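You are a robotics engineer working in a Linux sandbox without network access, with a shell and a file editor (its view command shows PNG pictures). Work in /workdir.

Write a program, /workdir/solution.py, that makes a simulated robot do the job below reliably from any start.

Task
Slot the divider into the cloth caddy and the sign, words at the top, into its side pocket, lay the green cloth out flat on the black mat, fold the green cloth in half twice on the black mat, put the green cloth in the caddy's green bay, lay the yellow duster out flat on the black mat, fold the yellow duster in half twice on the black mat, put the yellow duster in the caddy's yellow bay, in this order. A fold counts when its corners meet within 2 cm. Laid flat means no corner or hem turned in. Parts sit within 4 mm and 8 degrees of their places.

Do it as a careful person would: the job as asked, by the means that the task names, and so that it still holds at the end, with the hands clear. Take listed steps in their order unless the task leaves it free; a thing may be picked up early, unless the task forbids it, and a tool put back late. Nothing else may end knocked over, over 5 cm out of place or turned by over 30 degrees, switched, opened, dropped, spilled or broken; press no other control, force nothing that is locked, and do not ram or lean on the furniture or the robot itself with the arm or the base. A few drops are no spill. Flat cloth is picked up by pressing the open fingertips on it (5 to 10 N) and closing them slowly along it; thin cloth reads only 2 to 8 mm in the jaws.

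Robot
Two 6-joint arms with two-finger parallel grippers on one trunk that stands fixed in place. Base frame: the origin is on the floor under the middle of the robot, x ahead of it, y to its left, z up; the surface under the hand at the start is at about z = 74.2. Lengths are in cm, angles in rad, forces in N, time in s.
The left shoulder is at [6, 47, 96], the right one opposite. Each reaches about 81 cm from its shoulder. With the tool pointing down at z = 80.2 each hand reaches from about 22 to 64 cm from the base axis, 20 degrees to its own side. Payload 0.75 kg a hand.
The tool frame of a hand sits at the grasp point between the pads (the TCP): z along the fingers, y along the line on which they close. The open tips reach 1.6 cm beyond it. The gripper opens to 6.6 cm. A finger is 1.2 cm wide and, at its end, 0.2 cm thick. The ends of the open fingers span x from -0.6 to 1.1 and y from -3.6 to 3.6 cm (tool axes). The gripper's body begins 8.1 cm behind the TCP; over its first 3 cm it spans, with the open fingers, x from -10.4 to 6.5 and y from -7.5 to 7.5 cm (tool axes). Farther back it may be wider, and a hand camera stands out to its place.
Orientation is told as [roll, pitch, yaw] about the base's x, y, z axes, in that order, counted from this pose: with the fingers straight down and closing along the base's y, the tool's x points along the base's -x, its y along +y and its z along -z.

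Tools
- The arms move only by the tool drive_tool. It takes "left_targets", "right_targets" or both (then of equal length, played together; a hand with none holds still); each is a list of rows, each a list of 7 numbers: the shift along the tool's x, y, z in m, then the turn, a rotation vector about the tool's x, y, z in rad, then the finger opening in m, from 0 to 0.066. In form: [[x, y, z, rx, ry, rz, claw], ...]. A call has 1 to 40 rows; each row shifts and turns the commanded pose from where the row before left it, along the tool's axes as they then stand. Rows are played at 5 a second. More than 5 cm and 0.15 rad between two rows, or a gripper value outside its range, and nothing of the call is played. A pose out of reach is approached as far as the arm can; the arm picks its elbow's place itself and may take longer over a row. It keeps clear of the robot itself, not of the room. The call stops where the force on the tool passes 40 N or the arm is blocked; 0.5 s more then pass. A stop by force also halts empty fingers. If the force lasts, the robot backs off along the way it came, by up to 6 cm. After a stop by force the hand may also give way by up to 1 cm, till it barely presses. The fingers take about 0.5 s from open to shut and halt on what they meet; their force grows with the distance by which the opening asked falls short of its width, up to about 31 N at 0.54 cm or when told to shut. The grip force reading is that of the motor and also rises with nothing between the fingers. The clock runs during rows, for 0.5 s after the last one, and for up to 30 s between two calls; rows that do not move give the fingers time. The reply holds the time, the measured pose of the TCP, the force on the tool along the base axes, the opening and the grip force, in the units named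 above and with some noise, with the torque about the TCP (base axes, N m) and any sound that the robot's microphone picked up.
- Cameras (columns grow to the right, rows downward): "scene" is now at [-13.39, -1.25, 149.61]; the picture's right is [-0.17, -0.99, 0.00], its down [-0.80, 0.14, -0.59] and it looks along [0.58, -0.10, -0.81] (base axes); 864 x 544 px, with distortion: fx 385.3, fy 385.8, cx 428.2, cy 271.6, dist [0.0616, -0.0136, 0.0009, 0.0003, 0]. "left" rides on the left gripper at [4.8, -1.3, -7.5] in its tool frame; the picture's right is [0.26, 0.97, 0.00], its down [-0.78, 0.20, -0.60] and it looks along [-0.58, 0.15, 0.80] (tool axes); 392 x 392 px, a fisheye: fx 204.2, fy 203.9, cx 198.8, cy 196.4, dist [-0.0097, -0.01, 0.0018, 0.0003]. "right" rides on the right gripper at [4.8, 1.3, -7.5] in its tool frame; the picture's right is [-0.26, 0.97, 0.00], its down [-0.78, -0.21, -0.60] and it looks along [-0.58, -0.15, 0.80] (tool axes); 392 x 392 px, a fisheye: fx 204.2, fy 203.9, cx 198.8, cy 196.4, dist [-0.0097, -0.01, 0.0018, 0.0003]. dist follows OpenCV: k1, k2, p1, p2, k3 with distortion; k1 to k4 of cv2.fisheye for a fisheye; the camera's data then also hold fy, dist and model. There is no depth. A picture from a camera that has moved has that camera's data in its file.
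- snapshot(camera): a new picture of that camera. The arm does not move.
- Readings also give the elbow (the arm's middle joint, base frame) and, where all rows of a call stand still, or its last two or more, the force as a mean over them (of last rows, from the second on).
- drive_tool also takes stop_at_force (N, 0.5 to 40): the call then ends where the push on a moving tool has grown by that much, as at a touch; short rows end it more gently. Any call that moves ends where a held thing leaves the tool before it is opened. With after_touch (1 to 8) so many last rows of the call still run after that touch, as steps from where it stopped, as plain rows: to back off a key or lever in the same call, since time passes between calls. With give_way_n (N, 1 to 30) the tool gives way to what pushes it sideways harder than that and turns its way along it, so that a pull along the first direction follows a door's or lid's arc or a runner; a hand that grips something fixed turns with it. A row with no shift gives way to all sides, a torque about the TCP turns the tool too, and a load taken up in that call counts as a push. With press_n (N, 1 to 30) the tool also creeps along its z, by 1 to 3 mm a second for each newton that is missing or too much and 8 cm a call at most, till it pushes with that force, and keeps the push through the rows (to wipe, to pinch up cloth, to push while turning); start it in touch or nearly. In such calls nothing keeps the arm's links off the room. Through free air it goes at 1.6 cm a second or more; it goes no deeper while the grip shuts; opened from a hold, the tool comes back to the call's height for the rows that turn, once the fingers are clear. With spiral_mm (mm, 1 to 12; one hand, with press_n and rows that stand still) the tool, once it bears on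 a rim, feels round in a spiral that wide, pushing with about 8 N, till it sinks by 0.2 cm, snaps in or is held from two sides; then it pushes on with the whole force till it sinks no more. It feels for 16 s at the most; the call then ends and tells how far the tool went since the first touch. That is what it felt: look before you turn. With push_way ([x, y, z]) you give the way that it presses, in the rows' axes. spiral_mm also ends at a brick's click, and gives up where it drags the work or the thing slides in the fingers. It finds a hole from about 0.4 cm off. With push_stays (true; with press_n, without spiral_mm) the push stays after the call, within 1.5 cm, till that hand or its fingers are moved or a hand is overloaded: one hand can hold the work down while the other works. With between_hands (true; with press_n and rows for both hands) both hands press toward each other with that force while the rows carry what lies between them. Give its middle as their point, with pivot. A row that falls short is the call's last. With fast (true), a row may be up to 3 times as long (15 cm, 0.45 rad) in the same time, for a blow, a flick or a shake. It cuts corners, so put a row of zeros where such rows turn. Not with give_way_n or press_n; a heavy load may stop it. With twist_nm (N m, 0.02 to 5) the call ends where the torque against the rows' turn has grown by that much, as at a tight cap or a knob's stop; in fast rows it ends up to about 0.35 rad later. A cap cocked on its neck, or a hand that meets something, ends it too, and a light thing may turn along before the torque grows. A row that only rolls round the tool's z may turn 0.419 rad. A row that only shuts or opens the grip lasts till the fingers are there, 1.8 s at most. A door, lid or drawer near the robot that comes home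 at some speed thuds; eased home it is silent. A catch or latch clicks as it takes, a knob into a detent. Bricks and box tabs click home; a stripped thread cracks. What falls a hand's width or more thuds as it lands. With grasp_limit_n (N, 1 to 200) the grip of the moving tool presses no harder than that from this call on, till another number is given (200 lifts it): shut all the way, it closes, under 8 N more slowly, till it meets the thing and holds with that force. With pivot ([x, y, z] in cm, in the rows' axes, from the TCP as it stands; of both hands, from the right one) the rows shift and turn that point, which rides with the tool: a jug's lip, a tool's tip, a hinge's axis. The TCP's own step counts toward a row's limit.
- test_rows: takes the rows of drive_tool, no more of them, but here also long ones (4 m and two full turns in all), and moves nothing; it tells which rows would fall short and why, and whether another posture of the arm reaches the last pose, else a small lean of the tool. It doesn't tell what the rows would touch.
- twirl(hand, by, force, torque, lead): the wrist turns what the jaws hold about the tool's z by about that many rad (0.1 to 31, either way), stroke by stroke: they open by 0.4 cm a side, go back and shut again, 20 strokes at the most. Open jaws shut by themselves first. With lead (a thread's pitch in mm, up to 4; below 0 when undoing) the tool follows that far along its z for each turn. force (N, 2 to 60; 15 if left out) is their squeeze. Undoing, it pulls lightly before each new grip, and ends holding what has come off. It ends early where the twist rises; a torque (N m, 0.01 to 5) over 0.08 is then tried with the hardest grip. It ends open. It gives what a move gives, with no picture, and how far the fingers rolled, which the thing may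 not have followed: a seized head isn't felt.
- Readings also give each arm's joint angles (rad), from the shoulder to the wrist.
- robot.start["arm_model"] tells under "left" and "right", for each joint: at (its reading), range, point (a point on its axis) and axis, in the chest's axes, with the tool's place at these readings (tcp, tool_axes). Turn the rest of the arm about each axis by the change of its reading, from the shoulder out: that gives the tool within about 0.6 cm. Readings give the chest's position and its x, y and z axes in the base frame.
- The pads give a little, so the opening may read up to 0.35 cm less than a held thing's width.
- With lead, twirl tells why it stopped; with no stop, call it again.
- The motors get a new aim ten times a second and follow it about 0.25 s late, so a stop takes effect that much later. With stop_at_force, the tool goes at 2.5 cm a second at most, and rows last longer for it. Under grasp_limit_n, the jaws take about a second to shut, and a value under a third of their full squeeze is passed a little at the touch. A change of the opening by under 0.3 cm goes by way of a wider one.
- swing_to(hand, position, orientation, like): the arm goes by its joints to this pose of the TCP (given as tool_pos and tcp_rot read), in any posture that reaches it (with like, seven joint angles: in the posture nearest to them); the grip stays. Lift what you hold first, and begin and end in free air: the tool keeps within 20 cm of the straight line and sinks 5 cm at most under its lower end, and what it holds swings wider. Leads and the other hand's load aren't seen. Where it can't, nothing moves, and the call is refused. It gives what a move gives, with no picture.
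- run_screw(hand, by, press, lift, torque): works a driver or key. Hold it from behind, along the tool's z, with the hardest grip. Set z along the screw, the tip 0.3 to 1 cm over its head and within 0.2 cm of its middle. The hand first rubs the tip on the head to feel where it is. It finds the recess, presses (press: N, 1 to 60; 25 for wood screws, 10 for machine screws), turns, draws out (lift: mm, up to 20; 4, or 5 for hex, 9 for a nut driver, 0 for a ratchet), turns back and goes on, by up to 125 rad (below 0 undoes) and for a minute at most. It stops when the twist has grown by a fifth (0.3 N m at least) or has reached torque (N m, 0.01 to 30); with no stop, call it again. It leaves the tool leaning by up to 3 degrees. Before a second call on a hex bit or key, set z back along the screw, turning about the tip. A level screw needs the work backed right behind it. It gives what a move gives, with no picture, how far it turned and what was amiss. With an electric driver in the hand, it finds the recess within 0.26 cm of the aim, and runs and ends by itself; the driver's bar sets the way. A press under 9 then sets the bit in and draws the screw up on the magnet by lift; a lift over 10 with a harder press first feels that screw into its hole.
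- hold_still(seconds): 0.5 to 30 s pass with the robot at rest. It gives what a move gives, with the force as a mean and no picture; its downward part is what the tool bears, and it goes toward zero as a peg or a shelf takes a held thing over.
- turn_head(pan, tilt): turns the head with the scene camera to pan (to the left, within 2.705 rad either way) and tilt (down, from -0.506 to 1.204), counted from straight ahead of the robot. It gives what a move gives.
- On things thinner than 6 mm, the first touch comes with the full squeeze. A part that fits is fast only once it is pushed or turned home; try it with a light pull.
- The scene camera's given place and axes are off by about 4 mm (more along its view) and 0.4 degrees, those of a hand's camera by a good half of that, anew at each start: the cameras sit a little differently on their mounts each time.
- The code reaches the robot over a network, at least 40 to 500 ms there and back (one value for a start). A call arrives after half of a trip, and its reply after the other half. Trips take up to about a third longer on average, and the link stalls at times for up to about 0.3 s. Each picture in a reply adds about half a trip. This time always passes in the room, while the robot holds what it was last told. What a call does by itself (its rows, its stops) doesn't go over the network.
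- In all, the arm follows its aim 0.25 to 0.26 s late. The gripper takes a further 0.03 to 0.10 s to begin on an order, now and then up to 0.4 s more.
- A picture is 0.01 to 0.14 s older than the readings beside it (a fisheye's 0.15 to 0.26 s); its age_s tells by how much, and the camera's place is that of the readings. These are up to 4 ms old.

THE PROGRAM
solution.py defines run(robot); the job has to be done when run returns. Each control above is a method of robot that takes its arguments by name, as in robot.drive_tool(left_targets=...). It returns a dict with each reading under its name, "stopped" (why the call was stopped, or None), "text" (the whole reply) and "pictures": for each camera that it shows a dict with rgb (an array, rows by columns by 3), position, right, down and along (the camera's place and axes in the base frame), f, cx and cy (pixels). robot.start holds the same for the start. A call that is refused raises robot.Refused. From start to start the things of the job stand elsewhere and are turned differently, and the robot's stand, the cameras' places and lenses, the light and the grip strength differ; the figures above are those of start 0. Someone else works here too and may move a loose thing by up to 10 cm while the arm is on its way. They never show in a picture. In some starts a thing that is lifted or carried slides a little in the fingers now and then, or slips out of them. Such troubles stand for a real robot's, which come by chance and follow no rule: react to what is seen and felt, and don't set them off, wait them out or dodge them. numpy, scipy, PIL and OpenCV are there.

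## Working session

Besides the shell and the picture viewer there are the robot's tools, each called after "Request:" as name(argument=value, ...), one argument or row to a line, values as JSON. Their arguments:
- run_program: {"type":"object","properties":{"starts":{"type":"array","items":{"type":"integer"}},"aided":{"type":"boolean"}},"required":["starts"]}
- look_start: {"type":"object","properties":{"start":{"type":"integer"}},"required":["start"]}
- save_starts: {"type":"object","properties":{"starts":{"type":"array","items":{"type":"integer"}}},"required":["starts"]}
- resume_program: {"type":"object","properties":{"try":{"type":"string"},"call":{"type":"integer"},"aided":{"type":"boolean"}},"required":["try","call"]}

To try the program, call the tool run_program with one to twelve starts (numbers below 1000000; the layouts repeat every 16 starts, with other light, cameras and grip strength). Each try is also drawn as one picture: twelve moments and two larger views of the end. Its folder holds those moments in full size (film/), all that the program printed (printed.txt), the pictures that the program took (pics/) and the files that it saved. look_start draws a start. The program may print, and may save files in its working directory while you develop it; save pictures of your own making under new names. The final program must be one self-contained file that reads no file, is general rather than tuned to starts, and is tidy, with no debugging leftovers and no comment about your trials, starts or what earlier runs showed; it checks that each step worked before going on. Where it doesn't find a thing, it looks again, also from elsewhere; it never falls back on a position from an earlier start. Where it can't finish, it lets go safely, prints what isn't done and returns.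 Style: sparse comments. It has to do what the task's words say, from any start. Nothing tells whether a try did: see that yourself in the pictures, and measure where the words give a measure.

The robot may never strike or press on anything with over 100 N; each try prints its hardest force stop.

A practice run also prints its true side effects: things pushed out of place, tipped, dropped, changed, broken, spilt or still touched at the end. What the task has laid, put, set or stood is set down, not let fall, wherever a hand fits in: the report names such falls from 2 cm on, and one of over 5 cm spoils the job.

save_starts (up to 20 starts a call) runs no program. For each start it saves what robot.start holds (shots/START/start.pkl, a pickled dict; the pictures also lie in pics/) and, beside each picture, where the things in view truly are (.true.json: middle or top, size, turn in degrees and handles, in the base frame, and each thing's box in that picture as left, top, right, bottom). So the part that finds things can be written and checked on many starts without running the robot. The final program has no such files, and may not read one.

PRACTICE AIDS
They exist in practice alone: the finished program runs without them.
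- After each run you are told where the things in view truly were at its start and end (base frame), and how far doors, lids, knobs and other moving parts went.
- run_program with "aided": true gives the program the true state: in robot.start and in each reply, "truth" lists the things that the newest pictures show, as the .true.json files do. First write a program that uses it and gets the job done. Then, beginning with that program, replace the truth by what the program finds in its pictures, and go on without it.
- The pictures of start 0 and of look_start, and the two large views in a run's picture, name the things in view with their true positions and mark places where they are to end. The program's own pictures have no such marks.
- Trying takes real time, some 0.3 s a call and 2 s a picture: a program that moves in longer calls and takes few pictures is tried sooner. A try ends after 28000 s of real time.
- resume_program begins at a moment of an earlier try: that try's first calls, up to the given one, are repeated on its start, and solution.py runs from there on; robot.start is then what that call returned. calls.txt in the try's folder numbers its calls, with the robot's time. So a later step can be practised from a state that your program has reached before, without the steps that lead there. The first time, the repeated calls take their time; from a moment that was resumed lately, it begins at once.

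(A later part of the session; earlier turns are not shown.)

```bash
cd /workdir && cat src/d_world.py && sed -n 200,415p src/e_plates.py
```

```text
MAT_SIZE = (39.0, 37.0)
TRAY_SIZE = (37.64, 18.64, 4.0)
TRAY_FLOOR = 0.2
BAY_SIZE = 17.4
BAY_OFFSET = {GREEN: -9.6, YELLOW: 9.62}
LABEL_SIZE = (3.96, 10.97)
POCKET, POCKET_SIZE = np.array([0, -10.31, 1.4]), (5.76, 2.0, 2.8)
FINGER = ((1.9, -0.9, 0.9, 0.5), (-2.5, -1.3, 1.5, 2.6), (-3.5, -1.5, 2.3, 4.5), (-6, -2.2, 2.3, 5), (-9, -2.5, 2.0, 5))


class Trouble(Exception):
    pass


def blobs(mask, least):
    """Connected regions of at least so many pixels, largest first."""
    count, labels, stats, _ = cv2.connectedComponentsWithStats(mask.astype(np.uint8), connectivity=4)
    order = 1 + np.argsort(-stats[1:, cv2.CC_STAT_AREA])
    return [labels == k for k in order[:12] if stats[k, cv2.CC_STAT_AREA] >= least]


def disc(radius):
    return cv2.getStructuringElement(cv2.MORPH_ELLIPSE, (2 * int(radius) + 1,) * 2)


def morph(mask, operation, radius):
    return cv2.morphologyEx(mask.astype(np.uint8), operation, disc(radius)) > 0


def finger_mask(view, tool, width):
    mask = np.zeros(view.rgb.shape[:2], np.uint8)
    for side in (-1, 1):
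        rings = np.array([[[x, side * (width / 2 + y), z] for x, y in ((x0, -0.15), (x1, -0.15), (x1, y1), (x0, y1))]
                          for z, x0, x1, y1 in FINGER])
        for a, b in zip(rings, rings[1:]):
            for t in np.arange(4) / 4:
                corners = np.vstack([a + (b - a) * t, a + (b - a) * (t + 0.25)])
                cv2.fillConvexPoly(mask, cv2.convexHull(view.project(tool @ corners).astype(np.int32)), 1)
    rows, columns = np.indices(mask.shape)
    return (mask > 0) | (np.hypot(columns - view.centre[0], rows - view.centre[1]) > view.focal[0]) | (
        rows > view.centre[1] + 0.75 * view.focal[1])


class Plan:
    """A top-down grid over the table."""

    def __init__(self, low, high, step):
        self.low, self.step = np.array(low, float), step
        self.xy = np.stack(np.meshgrid(*(np.arange(a, b, step) for a, b in zip(low, high)), indexing="ij"), -1)

    def classes(self, view, z):
        pixels = view.project(at(self.xy, z)).astype(np.float32)
        return cv2.remap(view.classes, pixels, None, cv2.INTER_NEAREST, borderMode=cv2.BORDER_CONSTANT)

    def cell(self, xy):
        return (np.asarray(xy)[..., :2] - self.low) / self.step

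    def value(self, grid, xy, outside=0.0):
        return sample(grid.astype(np.float32), self.cell(xy)[..., ::-1], outside)

    def fill(self, polygon):
        mask = np.zeros(self.xy.shape[:2], np.uint8)
        cv2.fillPoly(mask, [np.round(self.cell(polygon)[:, ::-1] * 8).astype(np.int32)], 1, shift=3)
        return mask > 0

    def distance(self, mask):
        return cv2.distanceTransform((~mask).astype(np.uint8), cv2.DIST_L2, 5) * self.step


def rectangle(pose, size, margin=0.0):
    return (pose @ at(np.array([[-1, -1], [1, -1], [1, 1], [-1, 1]]) * (np.array(size[:2]) / 2 + margin), 0.0))[:, :2]


def box_distance(points, pose, size):
    beyond = np.abs(pose.inverse() @ points) - np.asarray(size) / 2
    return float((np.linalg.norm(np.maximum(beyond, 0), axis=-1) + np.minimum(beyond.max(-1), 0)).min())


def planar(pose, x):
    return pose.twisted(np.r_[x[0], x[1], 0, 0, 0, x[2]])


def mat_edges():
    return Edges.rectangle(np.zeros(3), MAT_SIZE, DARK, TABLE, 0.7)


def caddy_edges(eye):
    labels = [Edges.rectangle([x, 0, 0.26], LABEL_SIZE, colour, WHITE, 0.5) for colour, x in BAY_OFFSET.items()]
    return Edges(Edges.silhouette(np.array([0, 0, 1.82]), TRAY_SIZE, eye, WHITE, TABLE | DARK, 0.6, foot=0.05),
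                 Edges.silhouette(POCKET, POCKET_SIZE, eye, WHITE, TABLE, 0.4, foot=0.05), *labels)


class World:
    """Cameras and the things that stay: table, mat and caddy."""

    def __init__(self, rig):
        self.rig, self.robot = rig, rig.robot
        self.plan = Plan((12, -85), (92, 85), 0.25)
        self.balance = {}
        self.head_error = np.zeros(6)
        self.mat = self.caddy = self.table = self.edge = self.gaze = None
        self.fitted = []

    def view(self, camera):
        view = View(self.robot.snapshot(camera=camera)["pictures"][camera])
        colour = table_colour(view.rgb)
        self.balance[camera] = self.balance.get(camera, TABLE_COLOUR) if colour is None else colour
        view.balance = self.balance[camera]
        view.classes = classify(view.rgb, view.balance)
        return view

    def overview(self):
        view = self.view("scene")
        view.pos, view.axes = view.pos + self.head_error[:3], turn(self.head_error[3:]) @ view.axes
        return view

    def landmarks(self, eye):
        parts = [(mat_edges(), self.mat), (caddy_edges(self.caddy.inverse() @ eye), self.caddy)]
        parts += [(plate.edges(self.caddy @ plate.seat, eye, 0.6), self.caddy @ plate.seat) for plate in self.fitted[:1]]
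        return Edges(*(edges.moved(pose.pos, pose.axes) for edges, pose in parts))

    def caddy_gap(self, points):
        """Clearance of points from the caddy's walls and its pocket."""
        x, y, z = TRAY_SIZE
        walls = [((0, k * (y / 2 - 0.3)), (x, 0.6, z)) for k in (-1, 1)] + [((k * (x / 2 - 0.3), 0), (0.6, y, z)) for k in (-1, 1)]
        gaps = [box_distance(points, self.caddy @ level(xy, 1.8, 0.0), size) for xy, size in walls]
        return min(gaps + [box_distance(points, self.caddy @ Pose(POCKET), POCKET_SIZE)])

    def bay(self, colour):
        return self.caddy @ Pose([BAY_OFFSET[colour], 0, TRAY_FLOOR])

    def on_mat(self, outline, margin=0.0):
        return (np.abs(self.mat.inverse() @ at(outline.points, SURFACE))[:, :2] < np.array(MAT_SIZE) / 2 + margin).all()

    def glance(self, pan, tilt):
        self.rig.note(self.robot.turn_head(pan=self.gaze[0] + pan, tilt=min(self.gaze[1] + tilt, 1.2)))

    def survey(self):
        for self.gaze in ((0.0, 0.9), (0.0, 1.05), (0.3, 0.85), (-0.3, 0.85)):
            self.glance(0.0, 0.0)
            if self.find_fixtures(self.view("scene")):
                return
        raise Trouble("the mat and the caddy were not found")

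    def find_fixtures(self, view):
        plan = self.plan
        classes = plan.classes(view, SURFACE)
        blue = blobs(morph(classes == TABLE, cv2.MORPH_OPEN, 2), 1500)
        if not blue:
            return False
        top = cv2.boxPoints(cv2.minAreaRect(plan.xy[np.any(blue, 0)].astype(np.float32)))
        self.table = plan.fill(top)
        self.edge = plan.xy[self.table & (np.abs(plan.xy[..., 1]) < 15), 0].min()
        dark = blobs(morph(morph(self.table & (classes == DARK), cv2.MORPH_CLOSE, 2), cv2.MORPH_OPEN, 4), 9000)
        caddy = self.spot_caddy(view)
        if not dark or caddy is None:
            return False
        centre, _, degrees = cv2.minAreaRect(plan.xy[dark[0]].astype(np.float32))
        mat = level(centre, SURFACE, caddy.yaw + wrap(np.radians(degrees) - caddy.yaw, np.pi / 2))
        x, fitted, _ = fit_edges(view, lambda x: mat_edges(), lambda x: lambda p: view.project(planar(mat, x) @ p),
                                 np.zeros(3), [1, 1, 0.05], (8, 4, 2))
        mat, own = planar(mat, x), (mat_edges(), caddy_edges(caddy.inverse() @ view.pos))

        def projector(x):
            # the caddy's points are told from the mat's by their height
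            return lambda p: view.project(np.where(p[:, 2:] < -50, planar(mat, x[6:9]) @ (p + 100 * UP), planar(caddy, x[9:]) @ p),
                                          view.pos + x[:3], turn(x[3:6]) @ view.axes)

        both = Edges(own[0].moved(-100 * UP, np.eye(3)), own[1])
        x, fitted, _ = fit_edges(view, lambda x: both, projector, np.zeros(12),
                                 np.r_[[0.8] * 3, [0.012] * 3, [3, 3, 0.1] * 2], (4, 3, 2, 2))
        self.head_error, self.mat, self.caddy = x[:6], planar(mat, x[6:9]), planar(caddy, x[9:])
        return fitted > 0.5 * len(both.points)

    def spot_caddy(self, view):
        plan = self.plan
        white = blobs(morph(self.table & (plan.classes(view, SURFACE + 2) == WHITE), cv2.MORPH_OPEN, 1), 3000)
        classes = plan.classes(view, SURFACE + TRAY_FLOOR)
        for region in white:
            inside = plan.fill(cv2.convexHull(plan.xy[region].astype(np.float32))[:, 0])
            labels = [blobs(inside & (classes == colour), 200) for colour in (GREEN, YELLOW)]
            if all(labels):
                green, yellow = (plan.xy[found[0]].mean(0) for found in labels)
                return level((green + yellow) / 2, SURFACE, angle_of(yellow - green))
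        return None

    def track_caddy(self, view):
        """Follows the caddy in an overview, in case it was moved."""
        edges = caddy_edges(self.caddy.inverse() @ view.pos)
        best = None
        for guess in (self.caddy, self.spot_caddy(view)):
            if guess is not None:
                x, fitted, _ = fit_edges(view, lambda x: edges, lambda x: lambda p: view.project(planar(guess, x) @ p),
                                         np.zeros(3), [2, 2, 0.1], (8, 4, 2, 2))
                if best is None or fitted > best[0] + 10:
                    best = fitted, planar(guess, x)
        change = self.caddy.twist_to(best[1])
        if best[0] > 70 and (norm(change[:3]) > 0.25 or abs(change[5]) > 0.012):
            self.caddy = best[1]

    def close_up(self, arm, rough=False, learn=True):
        """A picture from a hand, placed by the mat and the caddy where they show."""
        view = self.view(arm.name)
        view.unmasked = view.classes.copy()
        view.classes[finger_mask(view, arm.read, arm.width)] = 0
        mount = arm.read.inverse() @ Pose(view.pos, view.axes)
        basis = arm.error_basis(arm.read)
        expected = basis @ arm.offsets

        def camera(x):
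            return arm.read.twisted(x) @ mount

        def projector(x):
            lens = camera(x)
            return lambda p: view.project(p, lens.pos, lens.axes)

        edges = self.landmarks(camera(expected).pos)
        spread, reaches = ([1.5] * 3 + [0.12] * 3, (32, 20, 12, 6, 3, 2, 2)) if rough else ([1.0] * 3 + [0.04] * 3, (9, 5, 3, 2, 2))
        x, view.fitted, covariance = fit_edges(view, lambda x: edges, projector, expected, spread, reaches)
        view.surprise = x - expected
        plausible = rough or (norm(view.surprise[:3]) < 1.0 and norm(view.surprise[3:]) < 0.05)
        if view.fitted < (90 if rough else 40) or not plausible:
            x, view.fitted = expected, 0
        elif learn and view.fitted >= 90:
            arm.learn(x, covariance / 12)
        lens = camera(x)
        view.pos, view.axes = lens.pos, lens.axes
        view.tool = arm.pose.twisted(x - basis @ arm.offsets)
        return view

    def calibrate(self):
        rig, mat = self.rig, self.mat.pos
        for arm in rig.arms:
            inward = -arm.side * np.pi / 2
            stations = [(mat[0] - 12, 12, 21, 0.6, 0.15), (mat[0] - 12, 13, 14, 1.0, 0.0), (mat[0] + 4, 19, 15, 0.9, 0.3),
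                        (mat[0] - 9, 6, 15, 0.55, 0.4), (mat[0] - 10, 16, 16, 0.15, 0.0)]
            seen = 0
            for x, aside, height, facing, lean in stations:
                pose = Pose([x, mat[1] + arm.side * aside, SURFACE + height], hand_axes(facing * inward, lean), OPEN)
                while not arm.reaches(pose, slack=0.5):
                    pose = pose.shifted(unit(at(arm.shoulder - pose.pos, 0.0)))
                rig.move({arm: pose}, rest=1)
                seen += self.close_up(arm, rough=seen < 3).fitted > 0
            rig.park(arm)
            if seen < 2:
                raise Trouble(f"the {arm.name} hand's camera did not find the mat")
        held = self.gripped(arm.pose, plate.pose)
        rig.move({arm: arm.goal.raised(1.5)}, 6)
        return self.in_hand(arm, plate, held)[0]

    def holding(self, arm):
        return 0.6 < arm.width < 1.6

    def in_hand(self, arm, plate, held):
        """The plate's pose in the hand as the hand's camera shows it, and that picture."""
        if not self.holding(arm):
            return None, None
        view = self.world.close_up(arm, learn=False)
        if plate.colour == RED:
            view.classes = view.unmasked
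        freedom = np.kron(np.eye(2), view.tool.axes.T)
        pose = view.tool @ held
        freedom[3:, :3] = np.cross(view.tool.axes.T, pose.pos - view.tool.pos)
        fits = [plate.refine(view, pose, freedom, [1.5, 0.3, 1.5, 0.03, 0.3, 0.03], reaches)
                for reaches in ((6, 3, 2, 2), (24, 16, 8, 4, 2, 2))]
        pose = fits[int(fits[1][1] > fits[0][1] + 3)][0]
        return view.tool.inverse() @ pose, view

    def carry(self, arm, plate, held, target):
        """Lifts the plate over what is in its way and brings it above target."""
        here = arm.goal
        bottom = lambda tool: (tool @ held @ plate.corners)[:, 2].min()
        height = SURFACE + (8.2 if plate is self.divider else 6.5)
        up = here.raised(max(height - bottom(here), 0))
        while not arm.reaches(up) and norm(up.pos - here.pos) < 14:
            up = up.shifted(0.5 * unit(at(arm.shoulder - here.pos, 0.0)))
        return self.rig.move({arm: [up, target.raised(max(height - bottom(target), 0)), target]}, (10, 15, 8))

    def insert(self, plate, held):
        """Gives the plate's pose in the hand if it is still there."""
        rig, arm, world = self.rig, self.rig.right, self.world
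        seat, depth = self.seat_for(plate, held), plate.mouth - TRAY_FLOOR
        if seat is None:
            return held
        in_caddy, aside = world.caddy.inverse() @ seat, Pose([0, -5 * (plate is self.sign), depth + 2.2])
        self.carry(arm, plate, held, holding_at(world.caddy @ aside @ in_caddy, held))
        for attempt in range(4):
            before = world.caddy
            world.track_caddy(world.overview())
            if world.caddy is not before:
                P('   caddy moved',before.twist_to(world.caddy))
                rig.move({arm: holding_at(world.caddy @ aside @ in_caddy, held)}, 8)
            seat, (held, view) = world.caddy @ in_caddy, self.in_hand(arm, plate, held)
            if held is None or not arm.reaches(*(holding_at(seat.raised(z), held) for z in (0, depth + 1.6))):
                return held
            target = holding_at(seat, held).twisted(view.tool.twist_to(arm.pose))
            rig.move({arm: [target.raised(depth + 1.6), target.raised(depth + 0.7)]}, (6, 3))
            rig.settle(arm, within=0.08, angle=0.007, rounds=6, weights=(1, 1, 0.2))
            if not self.holding(arm):
                return None
            P('   miss',arm.pose.twist_to(target.raised(depth+.7))*[1,1,1,57,57,57],view.fitted)
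            rig.move({arm: target.raised(depth - 1.2)}, 2.5, stop_at_force=7)
            P('   down',arm.pose.twist_to(target)*[1,1,1,57,57,57],depth,bool(rig.reply['stopped']),arm.force)
            if attempt > 1 and arm.pose.pos[2] - target.pos[2] > depth - 0.7:
                rig.press({arm: [arm.aim] * 4}, 5, spiral_mm=3)
            if attempt < 2 or 0.15 < arm.pose.pos[2] - target.pos[2] < depth - 0.7:
                rig.press({arm: [arm.aim] * 14}, 7)
                P('   press',arm.pose.twist_to(target)*[1,1,1,57,57,57],arm.force)
            held, view = self.in_hand(arm, plate, held)
            if held is None:
                return None
            P('   SEAT',(view.tool @ held).twist_to(seat)*[1,1,1,57,57,57],view.fitted)
            if self.misplaced(plate, view.tool @ held, seat) < 0.8 or attempt and arm.pose.pos[2] - target.pos[2] < depth - 1.1:
                rig.grip({arm: 2.4}, 4)
                rig.move({arm: arm.goal.raised(7)}, 10)
                return None
            rise = target.pos[2] + depth + 2.2 - arm.goal.pos[2]
            rig.move({arm: [arm.goal.raised(rise), holding_at(world.caddy @ aside @ in_caddy, held)]}, 6)
        return self.in_hand(arm, plate, held)[0]

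    @staticmethod
    def misplaced(plate, pose, seat):
        """How far the worst corner of the plate stands above its place."""
        return (pose @ plate.corners)[:, 2].max() - (seat @ plate.corners)[:, 2].max()

    def stand_on_mat(self, arm, plate, held):
        """Stands the plate where the right hand can take it."""
        rig, world = self.rig, self.world
        free, places = world.plan.distance(self.cloths), []
        for x, y, yaw in product(np.arange(-13, 8, 2.5), np.arange(-9, 10, 3.0), np.radians([70, 90, 110])):
            place = self.faced(arm, held, world.mat @ level((x, y), plate.size[2] / 2, yaw), 6)
            if place is not None:
                line = place @ np.outer(np.linspace(-0.5, 0.5, 9), [plate.size[0], 0, 0])
                gaps = [p.distance(line) for p in self.plates if p is not plate and p.pose is not None]
                gap = min(gaps + [world.plan.value(free, line).min(),
                                  2 * self.clearance(arm, holding_at(place, held).opened(3.6), plate)])
                if gap > 2:
                    places.append((norm(place.pos - rig.right.shoulder) + 2 * max(6 - gap, 0), place))
        places = [place for _, place in sorted(places, key=lambda p: p[0])]
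        place = next((p for p in places if self.grasps(rig.right, plate, p)), places[0] if places else plate.pose)
        self.carry(arm, plate, held, holding_at(place.raised(2), held))
        held = self.in_hand(arm, plate, held)[0]
        if held is not None:
            self.set_down(arm, holding_at(place, held))

    def set_down(self, arm, tool):
        rig = self.rig
        rig.move({arm: tool.raised(1.2)}, 6)
        rig.settle(arm)
        rig.move({arm: tool.raised(-0.7)}, 2.5, stop_at_force=6)
        rig.grip({arm: 3.2}, 3)
        rig.move({arm: arm.goal.raised(5)}, 8)

    def loose_grasps(self, arm, plate):
        """Ways of taking a fallen plate that leave its top edge free for the other hand, the best first."""
        pose, found = plate.pose, []
        lying = abs(pose.axes[2, 1]) > 0.5
        across = pose.axes[:, 2 * (plate is self.divider) if lying else 1]
        z = max(pose.pos[2] + np.abs(pose.axes[2]) @ plate.size / 2 - 2.0, SURFACE + 0.1)
        for foot, half, lean in product(plate.feet, (0, np.pi), LEANS):
            grasp = tips_at(at(pose @ foot, z), hand_axes(angle_of(left_of(across)) + half, lean), OPEN if lying else 3.6)
            if arm.reaches(grasp, grasp.raised(5), slack=0.2):
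                crowded = max(1 - self.clearance(arm, grasp, plate), 0)
                found += [(abs(lean) + 0.3 * abs(arm.roll(grasp)) + crowded, grasp)] * (crowded < 1.2)
        return [grasp for _, grasp in sorted(found, key=lambda f: f[0])]

    def meeting(self, arm, plate, held):
        """Poses in which the other hand takes the plate by its top edge, and the plate's pose in that hand."""
        other, grasps, best = self.rig.other(arm), [], (np.inf, None)
        for pose, yaw, lean in product((held, held @ OVER)[:1 + (plate is self.divider)], (0, np.pi), (0, 0.3, -0.3)):
            grasp = Pose(at(plate.holds[0] * heading(yaw), plate.size[2] / 2 - plate.bite - 0.2), hand_axes(yaw, lean))
            if gap((arm, Pose(np.zeros(3), grip=OPEN)), (other, (pose @ grasp).opened(5.0))) > 1.0:
                grasps.append((pose @ grasp, grasp.inverse(), abs(lean)))
        for x, yaw, lean, cant in product((37, 42), np.arange(-3, 3, 0.4), np.arange(-0.6, 1.5, 0.25), np.arange(-0.8, 0.9, 0.2)):
            giving = Pose([x, 0, SURFACE + 19], hand_axes(yaw, lean, cant), 0.0)
            for grasp, taken, cost in grasps if arm.slack(giving) > 1.5 else ():
                taking = (giving @ grasp).opened(5.0)
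                for hand, pose in ((arm, giving), (other, taking)):
                    cost += 4 * (1 + pose.axes[2, 2]) ** 2 + 0.4 * hand.side * pose.axes[1, 2]
                if cost < best[0] and min(other.slack(taking.shifted(-back * taking.axes[:, 2])) for back in (0, 7)) > 1.5:
                    best = cost, (giving, taking, taken)
        return best[1]

    def hand_over(self, arm, plate, giving, taking, taken):
        rig, other = self.rig, self.rig.other(arm)
        rig.move({arm: giving}, 12)
        rig.move({other: [taking.shifted(-7 * taking.axes[:, 2] + 10 * other.side * np.eye(3)[1]), taking.shifted(-7 * taking.axes[:, 2])]}, 15)
        rig.settle(arm, other)
        DBG_plate(self, other, 'meet')
        rig.move({other: taking}, 5, stop_at_force=12)
        rig.grip({other: 0.0}, 4, rest=2)
        if not self.holding(other):
            rig.move({other: [other.goal.opened(5.0), other.goal.shifted(-7 * taking.axes[:, 2], 5.0)]}, 8)
            rig.park(other)
            return False
        rig.grip({arm: min(arm.width + 2, OPEN)}, 4)
        rig.move({arm: arm.goal.shifted(-7 * giving.axes[:, 2])}, 8)
        rig.park(arm)
        held = self.in_hand(other, plate, taken)[0]
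        if held is not None:
            self.stand_on_mat(other, plate, held)
        return True

    def stand_up(self, plate):
        """Stands a fallen plate on the mat; one that cannot be handed over is laid there."""
        rig = self.rig
        arm = rig.right if self.loose_grasps(rig.right, plate) else rig.left
        own = np.zeros(6)
        for height in (7, 5):
            grasps = self.loose_grasps(arm, plate)
            if not grasps:
                return
            self.approach(arm, grasps[0].raised(height))
            rig.settle(arm)
            view = self.world.close_up(arm)
            plate.pose, own = self.find(plate, view) or plate.pose, view.tool.twist_to(arm.pose)
            DBG_plate(self, arm, 'loose', view, plate)
        grasp = (self.loose_grasps(arm, plate) or grasps)[0].twisted(own)
        rig.move({arm: grasp.raised(3)}, 6, stop_at_force=10)
        rig.settle(arm, within=0.15)
        rig.move({arm: grasp.raised(-0.3)}, 2.5, stop_at_force=8)
        rig.grip({arm: 0.0}, 4, rest=2)
        held, width = arm.pose.inverse() @ plate.pose.twisted(own), arm.width
        rig.move({arm: arm.goal.raised(3)}, 6)
        rig.move({arm: arm.reaching(arm.goal.tip + 7 * UP, arm.goal.facing)}, 10)
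        P('M   loose', arm.name, width, arm.width, held.pos)
        if arm.width < 0.6:
            return
        gripped = np.abs(held.axes[1]) @ plate.size
        meeting = abs(arm.width - gripped) < 0.6 and self.meeting(arm, plate, Pose(held.pos * [1, 0, 1], held.axes))
        if not meeting or not self.hand_over(arm, plate, *meeting):
            down = arm.reaching(at(self.world.mat.pos + [-8, 0, 0], SURFACE), -arm.side * 0.9, cant=0.5 * self.holding(arm), grip=0.0)
            rig.move({arm: [down.raised(14), down.raised(9)]}, 12)
            rig.move({arm: down}, 2.5, stop_at_force=6)
            rig.grip({arm: OPEN}, 4)

    def place(self, plate):
        rig, world = self.rig, self.world
        for attempt in range(9):
            self.look()
            P('M', plate.name, ROBOT[0].n, ROBOT[0].time, None if plate.pose is None else (plate.pose.pos, round(np.degrees(plate.pose.yaw)), plate.pose.axes[2]), {k: v for k, v in T(('red divider', 'white sign')[plate is self.sign]).items() if k in ('centre', 'tilt', 'yaw')})
            if plate.pose is None:
                world.glance((-0.4, 0.4)[attempt % 2], 0.15)
                self.look()
                world.glance(0.0, 0.0)
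                if plate.pose is None:
                    continue
            seat = world.caddy @ plate.seat
            if norm(plate.pose.pos - seat.pos) < 0.5 and self.misplaced(plate, plate.pose, seat) < 0.8:
                world.fitted.append(plate)
                return
            if plate.pose.axes[2, 2] < 0.8:
                self.stand_up(plate)
            else:
                arm = rig.right if self.grasps(rig.right, plate, plate.pose) else rig.left
                held = self.pick(arm, plate)
                if held is not None and arm is rig.right:
                    held = self.insert(plate, held)
                if held is not None:
                    self.stand_on_mat(arm, plate, held)
            rig.park()
        raise Trouble(f"the {plate.name} is not in its place")
```

```bash
cd /workdir && sed -n 1,200p src/e_plates.py; cat dev/mock.py; cat dev/ed.py; cat dev/x11.py
```

```text
class Plate:
    """A rigid slab; its frame is centred, with x along its width, y through it and z up."""

    def __init__(self, name, size, colour, seat=None, mouth=0.0, holds=(), bite=0.0, feet=()):
        self.name, self.size, self.colour = name, np.array(size), colour
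        self.seat, self.mouth, self.holds, self.bite, self.feet = seat, mouth, holds, bite, feet
        self.corners = np.array([[x, y, z] for x in (-1, 1) for y in (-1, 1) for z in (-1, 1)]) * self.size / 2
        self.pose = None

    def edges(self, pose, eye, step=0.4):
        return Edges.silhouette(np.zeros(3), self.size, pose.inverse() @ eye, self.colour, ANY ^ self.colour, step)

    def distance(self, points, pose=None):
        return box_distance(points, self.pose if pose is None else pose, self.size)

    def outline(self, view, pose):
        mask = np.zeros(view.classes.shape, np.uint8)
        pixels = view.project(pose @ self.edges(pose, view.pos, 0.6).points)
        cv2.fillConvexPoly(mask, cv2.convexHull(np.round(np.clip(pixels, -2000, 2000) * 8).astype(np.int32)), 1, shift=3)
        return mask > 0

    def refine(self, view, pose, freedom, spread, reaches):
        """Fits the outline with the pose free to move by the twists in freedom."""
        def placed(x):
            return pose.twisted(x @ freedom)

        x, fitted, _ = fit_edges(view, lambda x: self.edges(placed(x), view.pos),
                                 lambda x: lambda p: view.project(placed(x) @ p), np.zeros(len(spread)), spread, reaches)
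        return placed(x), fitted

    def match(self, view, pose, mask, known):
        drawn = self.outline(view, pose) & known
        return (drawn & mask).sum() / max((drawn | mask).sum(), 1)

    def worded(self, view, pose):
        """The pose with its z towards the words, where the picture tells."""
        eye = unit(pose.inverse() @ view.pos)
        patch = np.array([[x, np.sign(eye[1]) * self.size[1] / 2, z] for x in np.linspace(-1.7, 1.7, 12) for z in np.linspace(0.8, 2.8, 9)])
        grey = np.where(view.classes & (WHITE | DARK | TABLE), np.log(view.rgb.mean(-1) + 5), np.nan).astype(np.float32)
        top, bottom = (np.std(sample(grey, view.project(pose @ (patch * [1, 1, end])))) for end in (1, -1))
        P('   worded', round(eye[1], 2), round(top, 3), round(bottom, 3))
        return pose @ OVER if abs(eye[1]) > 0.3 and bottom > 1.5 * top + 0.02 else pose


def holding_at(pose, held):
    """Tool pose that puts a held thing at pose."""
    return (pose @ held.inverse()).opened(0.0)


ON_TABLE = np.eye(6)[[0, 1, 5]]
STANDING, ON_SIDE, LYING = np.eye(3), turn([0, np.pi / 2, 0]), turn([np.pi / 2, 0, 0])
OVER = Pose(np.zeros(3), turn([0, np.pi, 0]))


class Fitter:
    """Puts the divider and the sign in their places."""

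    def __init__(self, world):
        self.world, self.rig = world, world.rig
        self.divider = Plate("divider", (17.8, 1.2, 5.0), RED, level((0, 0), 2.7, np.pi / 2), 3.8, (-3.2, -4.2, -5.2), 0.7,
                             ((3, 0, 0), (-3, 0, 0)))
        self.sign = Plate("sign", (5.0, 1.2, 7.0), WHITE, level((0, -10.32), 3.7, 0.0), 2.8, (0.0, -0.8), 0.2, ((0, 0, -2),))
        self.plates = (self.divider, self.sign)

    def find(self, plate, view):
        """The plate at rest on the table, or None."""
        world = self.world
        mask = view.classes == plate.colour
        if plate.colour == WHITE:
            tray = world.caddy @ Pose([0, -1, 1.8])
            mask &= ~Plate("caddy", np.add(TRAY_SIZE, (1.5, 3.5, 0.5)), WHITE).outline(view, tray)
            mask = morph(morph(mask, cv2.MORPH_OPEN, 1), cv2.MORPH_CLOSE, 2)
        hiding = RED | GREEN | YELLOW if plate.colour == WHITE else WHITE | GREEN | YELLOW
        best = 0.55, None
        for blob in blobs(mask, 40):
            middle = view.on_plane(np.argwhere(blob)[:, ::-1].mean(0), SURFACE + 2.5)
            if world.plan.value(world.table, middle) < 0.5 or blob.sum() > 150 * (view.focal[0] / norm(middle - view.pos)) ** 2:
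                continue
            if plate.colour == RED:
                blob = mask & (ndi.distance_transform_edt(~blob) < 7 * view.focal[0] / norm(middle - view.pos))
            known = blob | ((view.classes > 0) & ((view.classes & hiding) == 0))
            pixels = np.argwhere(blob)[:, ::-1]
            for rest in (STANDING, LYING, ON_SIDE)[:3 if plate is self.sign else 2]:
                z = SURFACE + np.abs(rest[2] @ plate.size) / 2
                spots = view.on_plane(pixels[::max(1, len(pixels) // 300)], z)
                centre = cv2.minAreaRect(spots[:, :2].astype(np.float32))[0]
                guesses = [Pose(at(centre, z), turn(UP * yaw) @ rest) for yaw in np.arange(0, np.pi, np.pi / 18)]
                if plate.pose is not None and abs(abs(plate.pose.axes[2] @ rest[2]) - 1) < 0.01:
                    guesses.append(plate.pose)
                guesses.sort(key=lambda g: -plate.match(view, g, blob, known))
                for guess in guesses[:3]:
                    pose, _ = plate.refine(view, guess, ON_TABLE, [3, 3, 0.3], (12, 6, 3, 2))
                    score = plate.match(view, pose, blob, known) + 0.03 * (rest is STANDING)
                    if score > best[0]:
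                        best = score, pose
        return plate.worded(view, best[1]) if best[1] and plate is self.sign else best[1]

    def look(self):
        view = self.world.overview()
        self.world.track_caddy(view)
        for plate in self.plates:
            plate.pose = self.seated(plate, view) or self.find(plate, view)
        self.cloths = self.world.plan.classes(view, SURFACE + 1) & (GREEN | YELLOW) > 0
        self.cloths &= ~self.world.plan.fill(rectangle(self.world.caddy, TRAY_SIZE, 2))

    def seated(self, plate, view):
        """The plate's pose if it stands at or just above its seat."""
        seat = self.world.caddy @ plate.seat
        for rise in (0.0, 1.5, 3.0):
            pose, _ = plate.refine(view, seat.raised(rise), np.eye(6), [0.15, 0.15, 2, 0.1, 0.1, 0.02], (5, 3, 2))
            drawn = view.classes[plate.outline(view, pose)]
            drawn = drawn[drawn > 0]
            if len(drawn) > 40 and pose.pos[2] > seat.pos[2] - 0.6 and (drawn == TABLE).mean() < 0.12 and (
                    drawn == plate.colour).mean() > (0.5 if plate is self.sign else 0.75):
                return pose
        return None

    def clearance(self, arm, pose, plate):
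        points = pose @ arm.body(pose.grip)
        gaps = [other.distance(points) for other in self.plates if other is not plate and other.pose is not None]
        return min(gaps + [self.world.caddy_gap(points)])

    def grasps(self, arm, plate, pose):
        """Ways of taking a standing plate by its top edge, the best first."""
        found = []
        top = pose.pos[2] + np.abs(pose.axes[2] @ plate.size) / 2
        for yaw in angle_of(left_of(pose.axes[:, 1])) + np.array([0, np.pi]):
            outward = np.sign(left_of(heading(yaw)) @ heading(arm.bearing(pose.pos)))
            for hold, lean, cant in product(plate.holds, np.arange(0, 0.65, 0.1), (0, 0.1, 0.2, 0.3, 0.4)):
                axes = hand_axes(yaw, lean, cant * outward)
                grasp = Pose(at(pose.pos[:2] + hold * heading(yaw), top - plate.bite), axes, 3.6)
                if arm.reaches(grasp, slack=0.4) and arm.reaches(grasp.raised(5), slack=0.1):
                    gap = min(self.clearance(arm, grasp.raised(z), plate) for z in (0, 2, 4))
                    if gap > 0.3 and (arm is self.rig.left or self.seat_for(plate, self.gripped(grasp, pose))):
                        cost = lean + 3 * cant + 0.15 * abs(hold) + 0.3 * abs(arm.roll(grasp)) + max(1.5 - gap, 0)
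                        found.append((cost, grasp))
        return [grasp for _, grasp in sorted(found, key=lambda f: f[0])]

    @staticmethod
    def gripped(tool, pose):
        """The plate's pose in the hand once the pads have squared it up."""
        held = tool.inverse() @ pose
        square = turn(np.cross(held.axes[:, 1], [0, np.sign(held.axes[1, 1]), 0]))
        return Pose(square @ held.pos * [1, 0, 1], square @ held.axes)

    @staticmethod
    def faced(arm, held, pose, rise):
        """Pose, or pose with the other face to the front, if the hand can lower the plate there; else None."""
        options = []
        for half in (0, np.pi):
            turned = pose @ level((0, 0), 0.0, half)
            tool = turned @ held.inverse()
            if arm.reaches(tool, tool.raised(rise), slack=0.5):
                options.append((abs(arm.roll(tool)), turned))
        return min(options, key=lambda o: o[0])[1] if options else None

    def seat_for(self, plate, held):
        return self.faced(self.rig.right, held, self.world.caddy @ plate.seat, plate.mouth + 3)

    def approach(self, arm, pose):
        here = arm.goal
        height = max(pose.pos[2], SURFACE + 14)
        path = [pose]
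        if norm((here.pos - pose.pos)[:2]) > 4:
            over = pose.raised(height - pose.pos[2])
            while not arm.reaches(over) and norm(over.pos - pose.pos) < 20:
                over = over.shifted(unit(at(arm.shoulder - pose.pos, 0.0)))
            path = [here.raised(max(height - here.pos[2], 0))] * int(here.pos[2] < height - 1) + [over, pose]
        self.rig.move({arm: path})

    def pick(self, arm, plate):
        """Takes the plate and lifts it a little; gives its pose in the hand, or None."""
        rig = self.rig
        for _ in range(3):
            grasps = self.grasps(arm, plate, plate.pose)
            if not grasps:
                return None
            self.approach(arm, grasps[0].raised(5))
            rig.settle(arm)
            view = self.world.close_up(arm)
            expected, plate.pose = plate.pose, self.seated(plate, view) or self.find(plate, view)
            if plate.pose is None or plate.pose.axes[2, 2] < 0.8:
                return None
            if norm(plate.pose.pos - expected.pos) < 1.0 and abs(plate.pose.axes[:, 1] @ expected.axes[:, 1]) > 0.99:
                break
        grasps = self.grasps(arm, plate, plate.pose)
        if not grasps:
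            return None
        grasp = grasps[0].twisted(view.tool.twist_to(arm.pose))
        rig.move({arm: [grasp.raised(4), grasp]}, 8)
        rig.settle(arm, within=0.15)
        rig.grip({arm: 1.9})
        rig.grip({arm: 0.0}, 4, rest=2)
        if not self.holding(arm):
            rig.grip({arm: 3.6})
            rig.move({arm: arm.goal.raised(5)})
            return None
        held = self.gripped(arm.pose, plate.pose)
exec(open('/workdir/dev/util.py').read())
src=''.join(open(f).read() for f in sorted(glob.glob('/workdir/src/[a-y]_*.py')))
os.makedirs('/tmp/mock',exist_ok=True); os.chdir('/tmp/mock')
exec(src+open('/workdir/dev/dbg.py').read())
def P(*a): print(*a)
class FR: n=0; time=0; truth={}
ROBOT[0]=FR
for k in ('DBG_look','DBG_note','DBG_shot','DBG_aim','DBG_hand','DBG_rec','measure'): globals()[k]=lambda *a,**k:None
def load(run):
    f=sorted(glob.glob(f'/workdir/runs/{run}/ck*.pkl'))[0]
    sp,n,tr=_Un(open(f,'rb')).load(); w=sp.world
    w.edge=w.plan.xy[w.table & (np.abs(w.plan.xy[..., 1]) < 15), 0].min(); w.gaze=(0,.9)
    fit=Fitter(w); w.fitted=list(fit.plates); return w
def fake_play(self,paths,**k):
    h=H[0]; worst={}
    n=max(len(p) for p in paths.values())
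    for i in range(n):
        for a,p in paths.items():
            a.aim=a.sent=a.read=p[min(i,len(p)-1)]; a.width=max(a.aim.grip,0.9)
            worst[a.name+' slack']=min(worst.get(a.name+' slack',99),a.slack(a.aim)); worst[a.name+' room']=min(worst.get(a.name+' room',99),h.room(a,a.goal.opened(a.aim.grip)))
            worst[a.name+' z']=min(worst.get(a.name+' z',99),(a.goal@a.body(a.aim.grip))[:,2].min()-SURFACE+1)
        worst['gap']=min(worst.get('gap',99),gap(*((a,a.goal.opened(a.aim.grip)) for a in self.arms))-1.5)
    bad={k:round(v,1) for k,v in worst.items() if v<0.3}
    if bad: print('   BAD',n,bad,[a.goal.tip for a in paths],[s.function for s in __import__('inspect').stack()[2:5]])
    FR.time+=n*.2+.5
Rig.play=fake_play
Hands.locate=lambda *a:np.zeros(6)
H=[None]
def shape(w,c,size,yaw=0,z=0.15):
    return Outline(w.plan,w.plan.fill(rectangle(level(c,0,yaw),size)),SURFACE+z)
def _p(f): return f if f.startswith('/') else '/workdir/'+f if '/' in f else '/workdir/src/'+f
def sub(f,a,b):
    f=_p(f); s=open(f).read(); assert s.count(a)==1,(f,a,s.count(a)); open(f,'w').write(s.replace(a,b))
def between(f,a,b,new):
    f=_p(f); s=open(f).read(); i=s.index(a); j=s.index(b,i) if b else len(s); open(f,'w').write(s[:i]+new+s[j:])
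import json,glob,sys,numpy as np
np.set_printoptions(precision=1,suppress=True,linewidth=220,floatmode='fixed',sign=' ')
col=sys.argv[2]
for d in sorted(sum((glob.glob(f'runs/{r}_start*') for r in sys.argv[1].split(',')),[])):
    try: R=[json.loads(l) for l in open(d+'/rec.jsonl')]
    except: continue
    for i,r in enumerate(R):
        if r['tag']!='touch2' or r['colour']!=col: continue
        S={}
        for q in R[i:]:
            if q['tag'] in S or (q['tag'] in('nip1','touch2') and S): break
            if q['c'] is not None: S[q['tag']]=q
        if 'f2' not in S or 'laid2' not in S: continue
        c=np.array(S['touch2']['c']); left=np.argsort(-c[:,1])[:2]; right=np.argsort(-c[:,1])[2:]
        L=left[np.argsort(c[left,2])]; Rr=right[np.argsort(c[right,2])]
        idx=[L[0],L[1],Rr[0],Rr[1]]
        s='%s %3d'%(d[-2:],r['n'])
        for tag in ('touch2','nip2','lift2','hang2','laid2','f2'):
            if tag not in S: s+=' | --'; continue
            f=np.array(S[tag]['c'])[idx]; t=np.array(S[tag]['tips'])
            u=t[0]-t[1]; u/=np.linalg.norm(u)
            if tag=='f2': u=np.array([0,1,0.])
            a=(f-t[0])@u; rr=np.linalg.norm(f-t[0]-np.outer(a,u),axis=1)
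            if tag=='f2': rr=-f[:,0]
            s+=' | %s a%4.1f %4.1f r%4.1f %4.1f'%(tag[:3],a[1]-a[0],a[3]-a[2],rr[1]-rr[0],rr[3]-rr[2])
        print(s,S['nip2']['w'],S['laid2']['w'])
```

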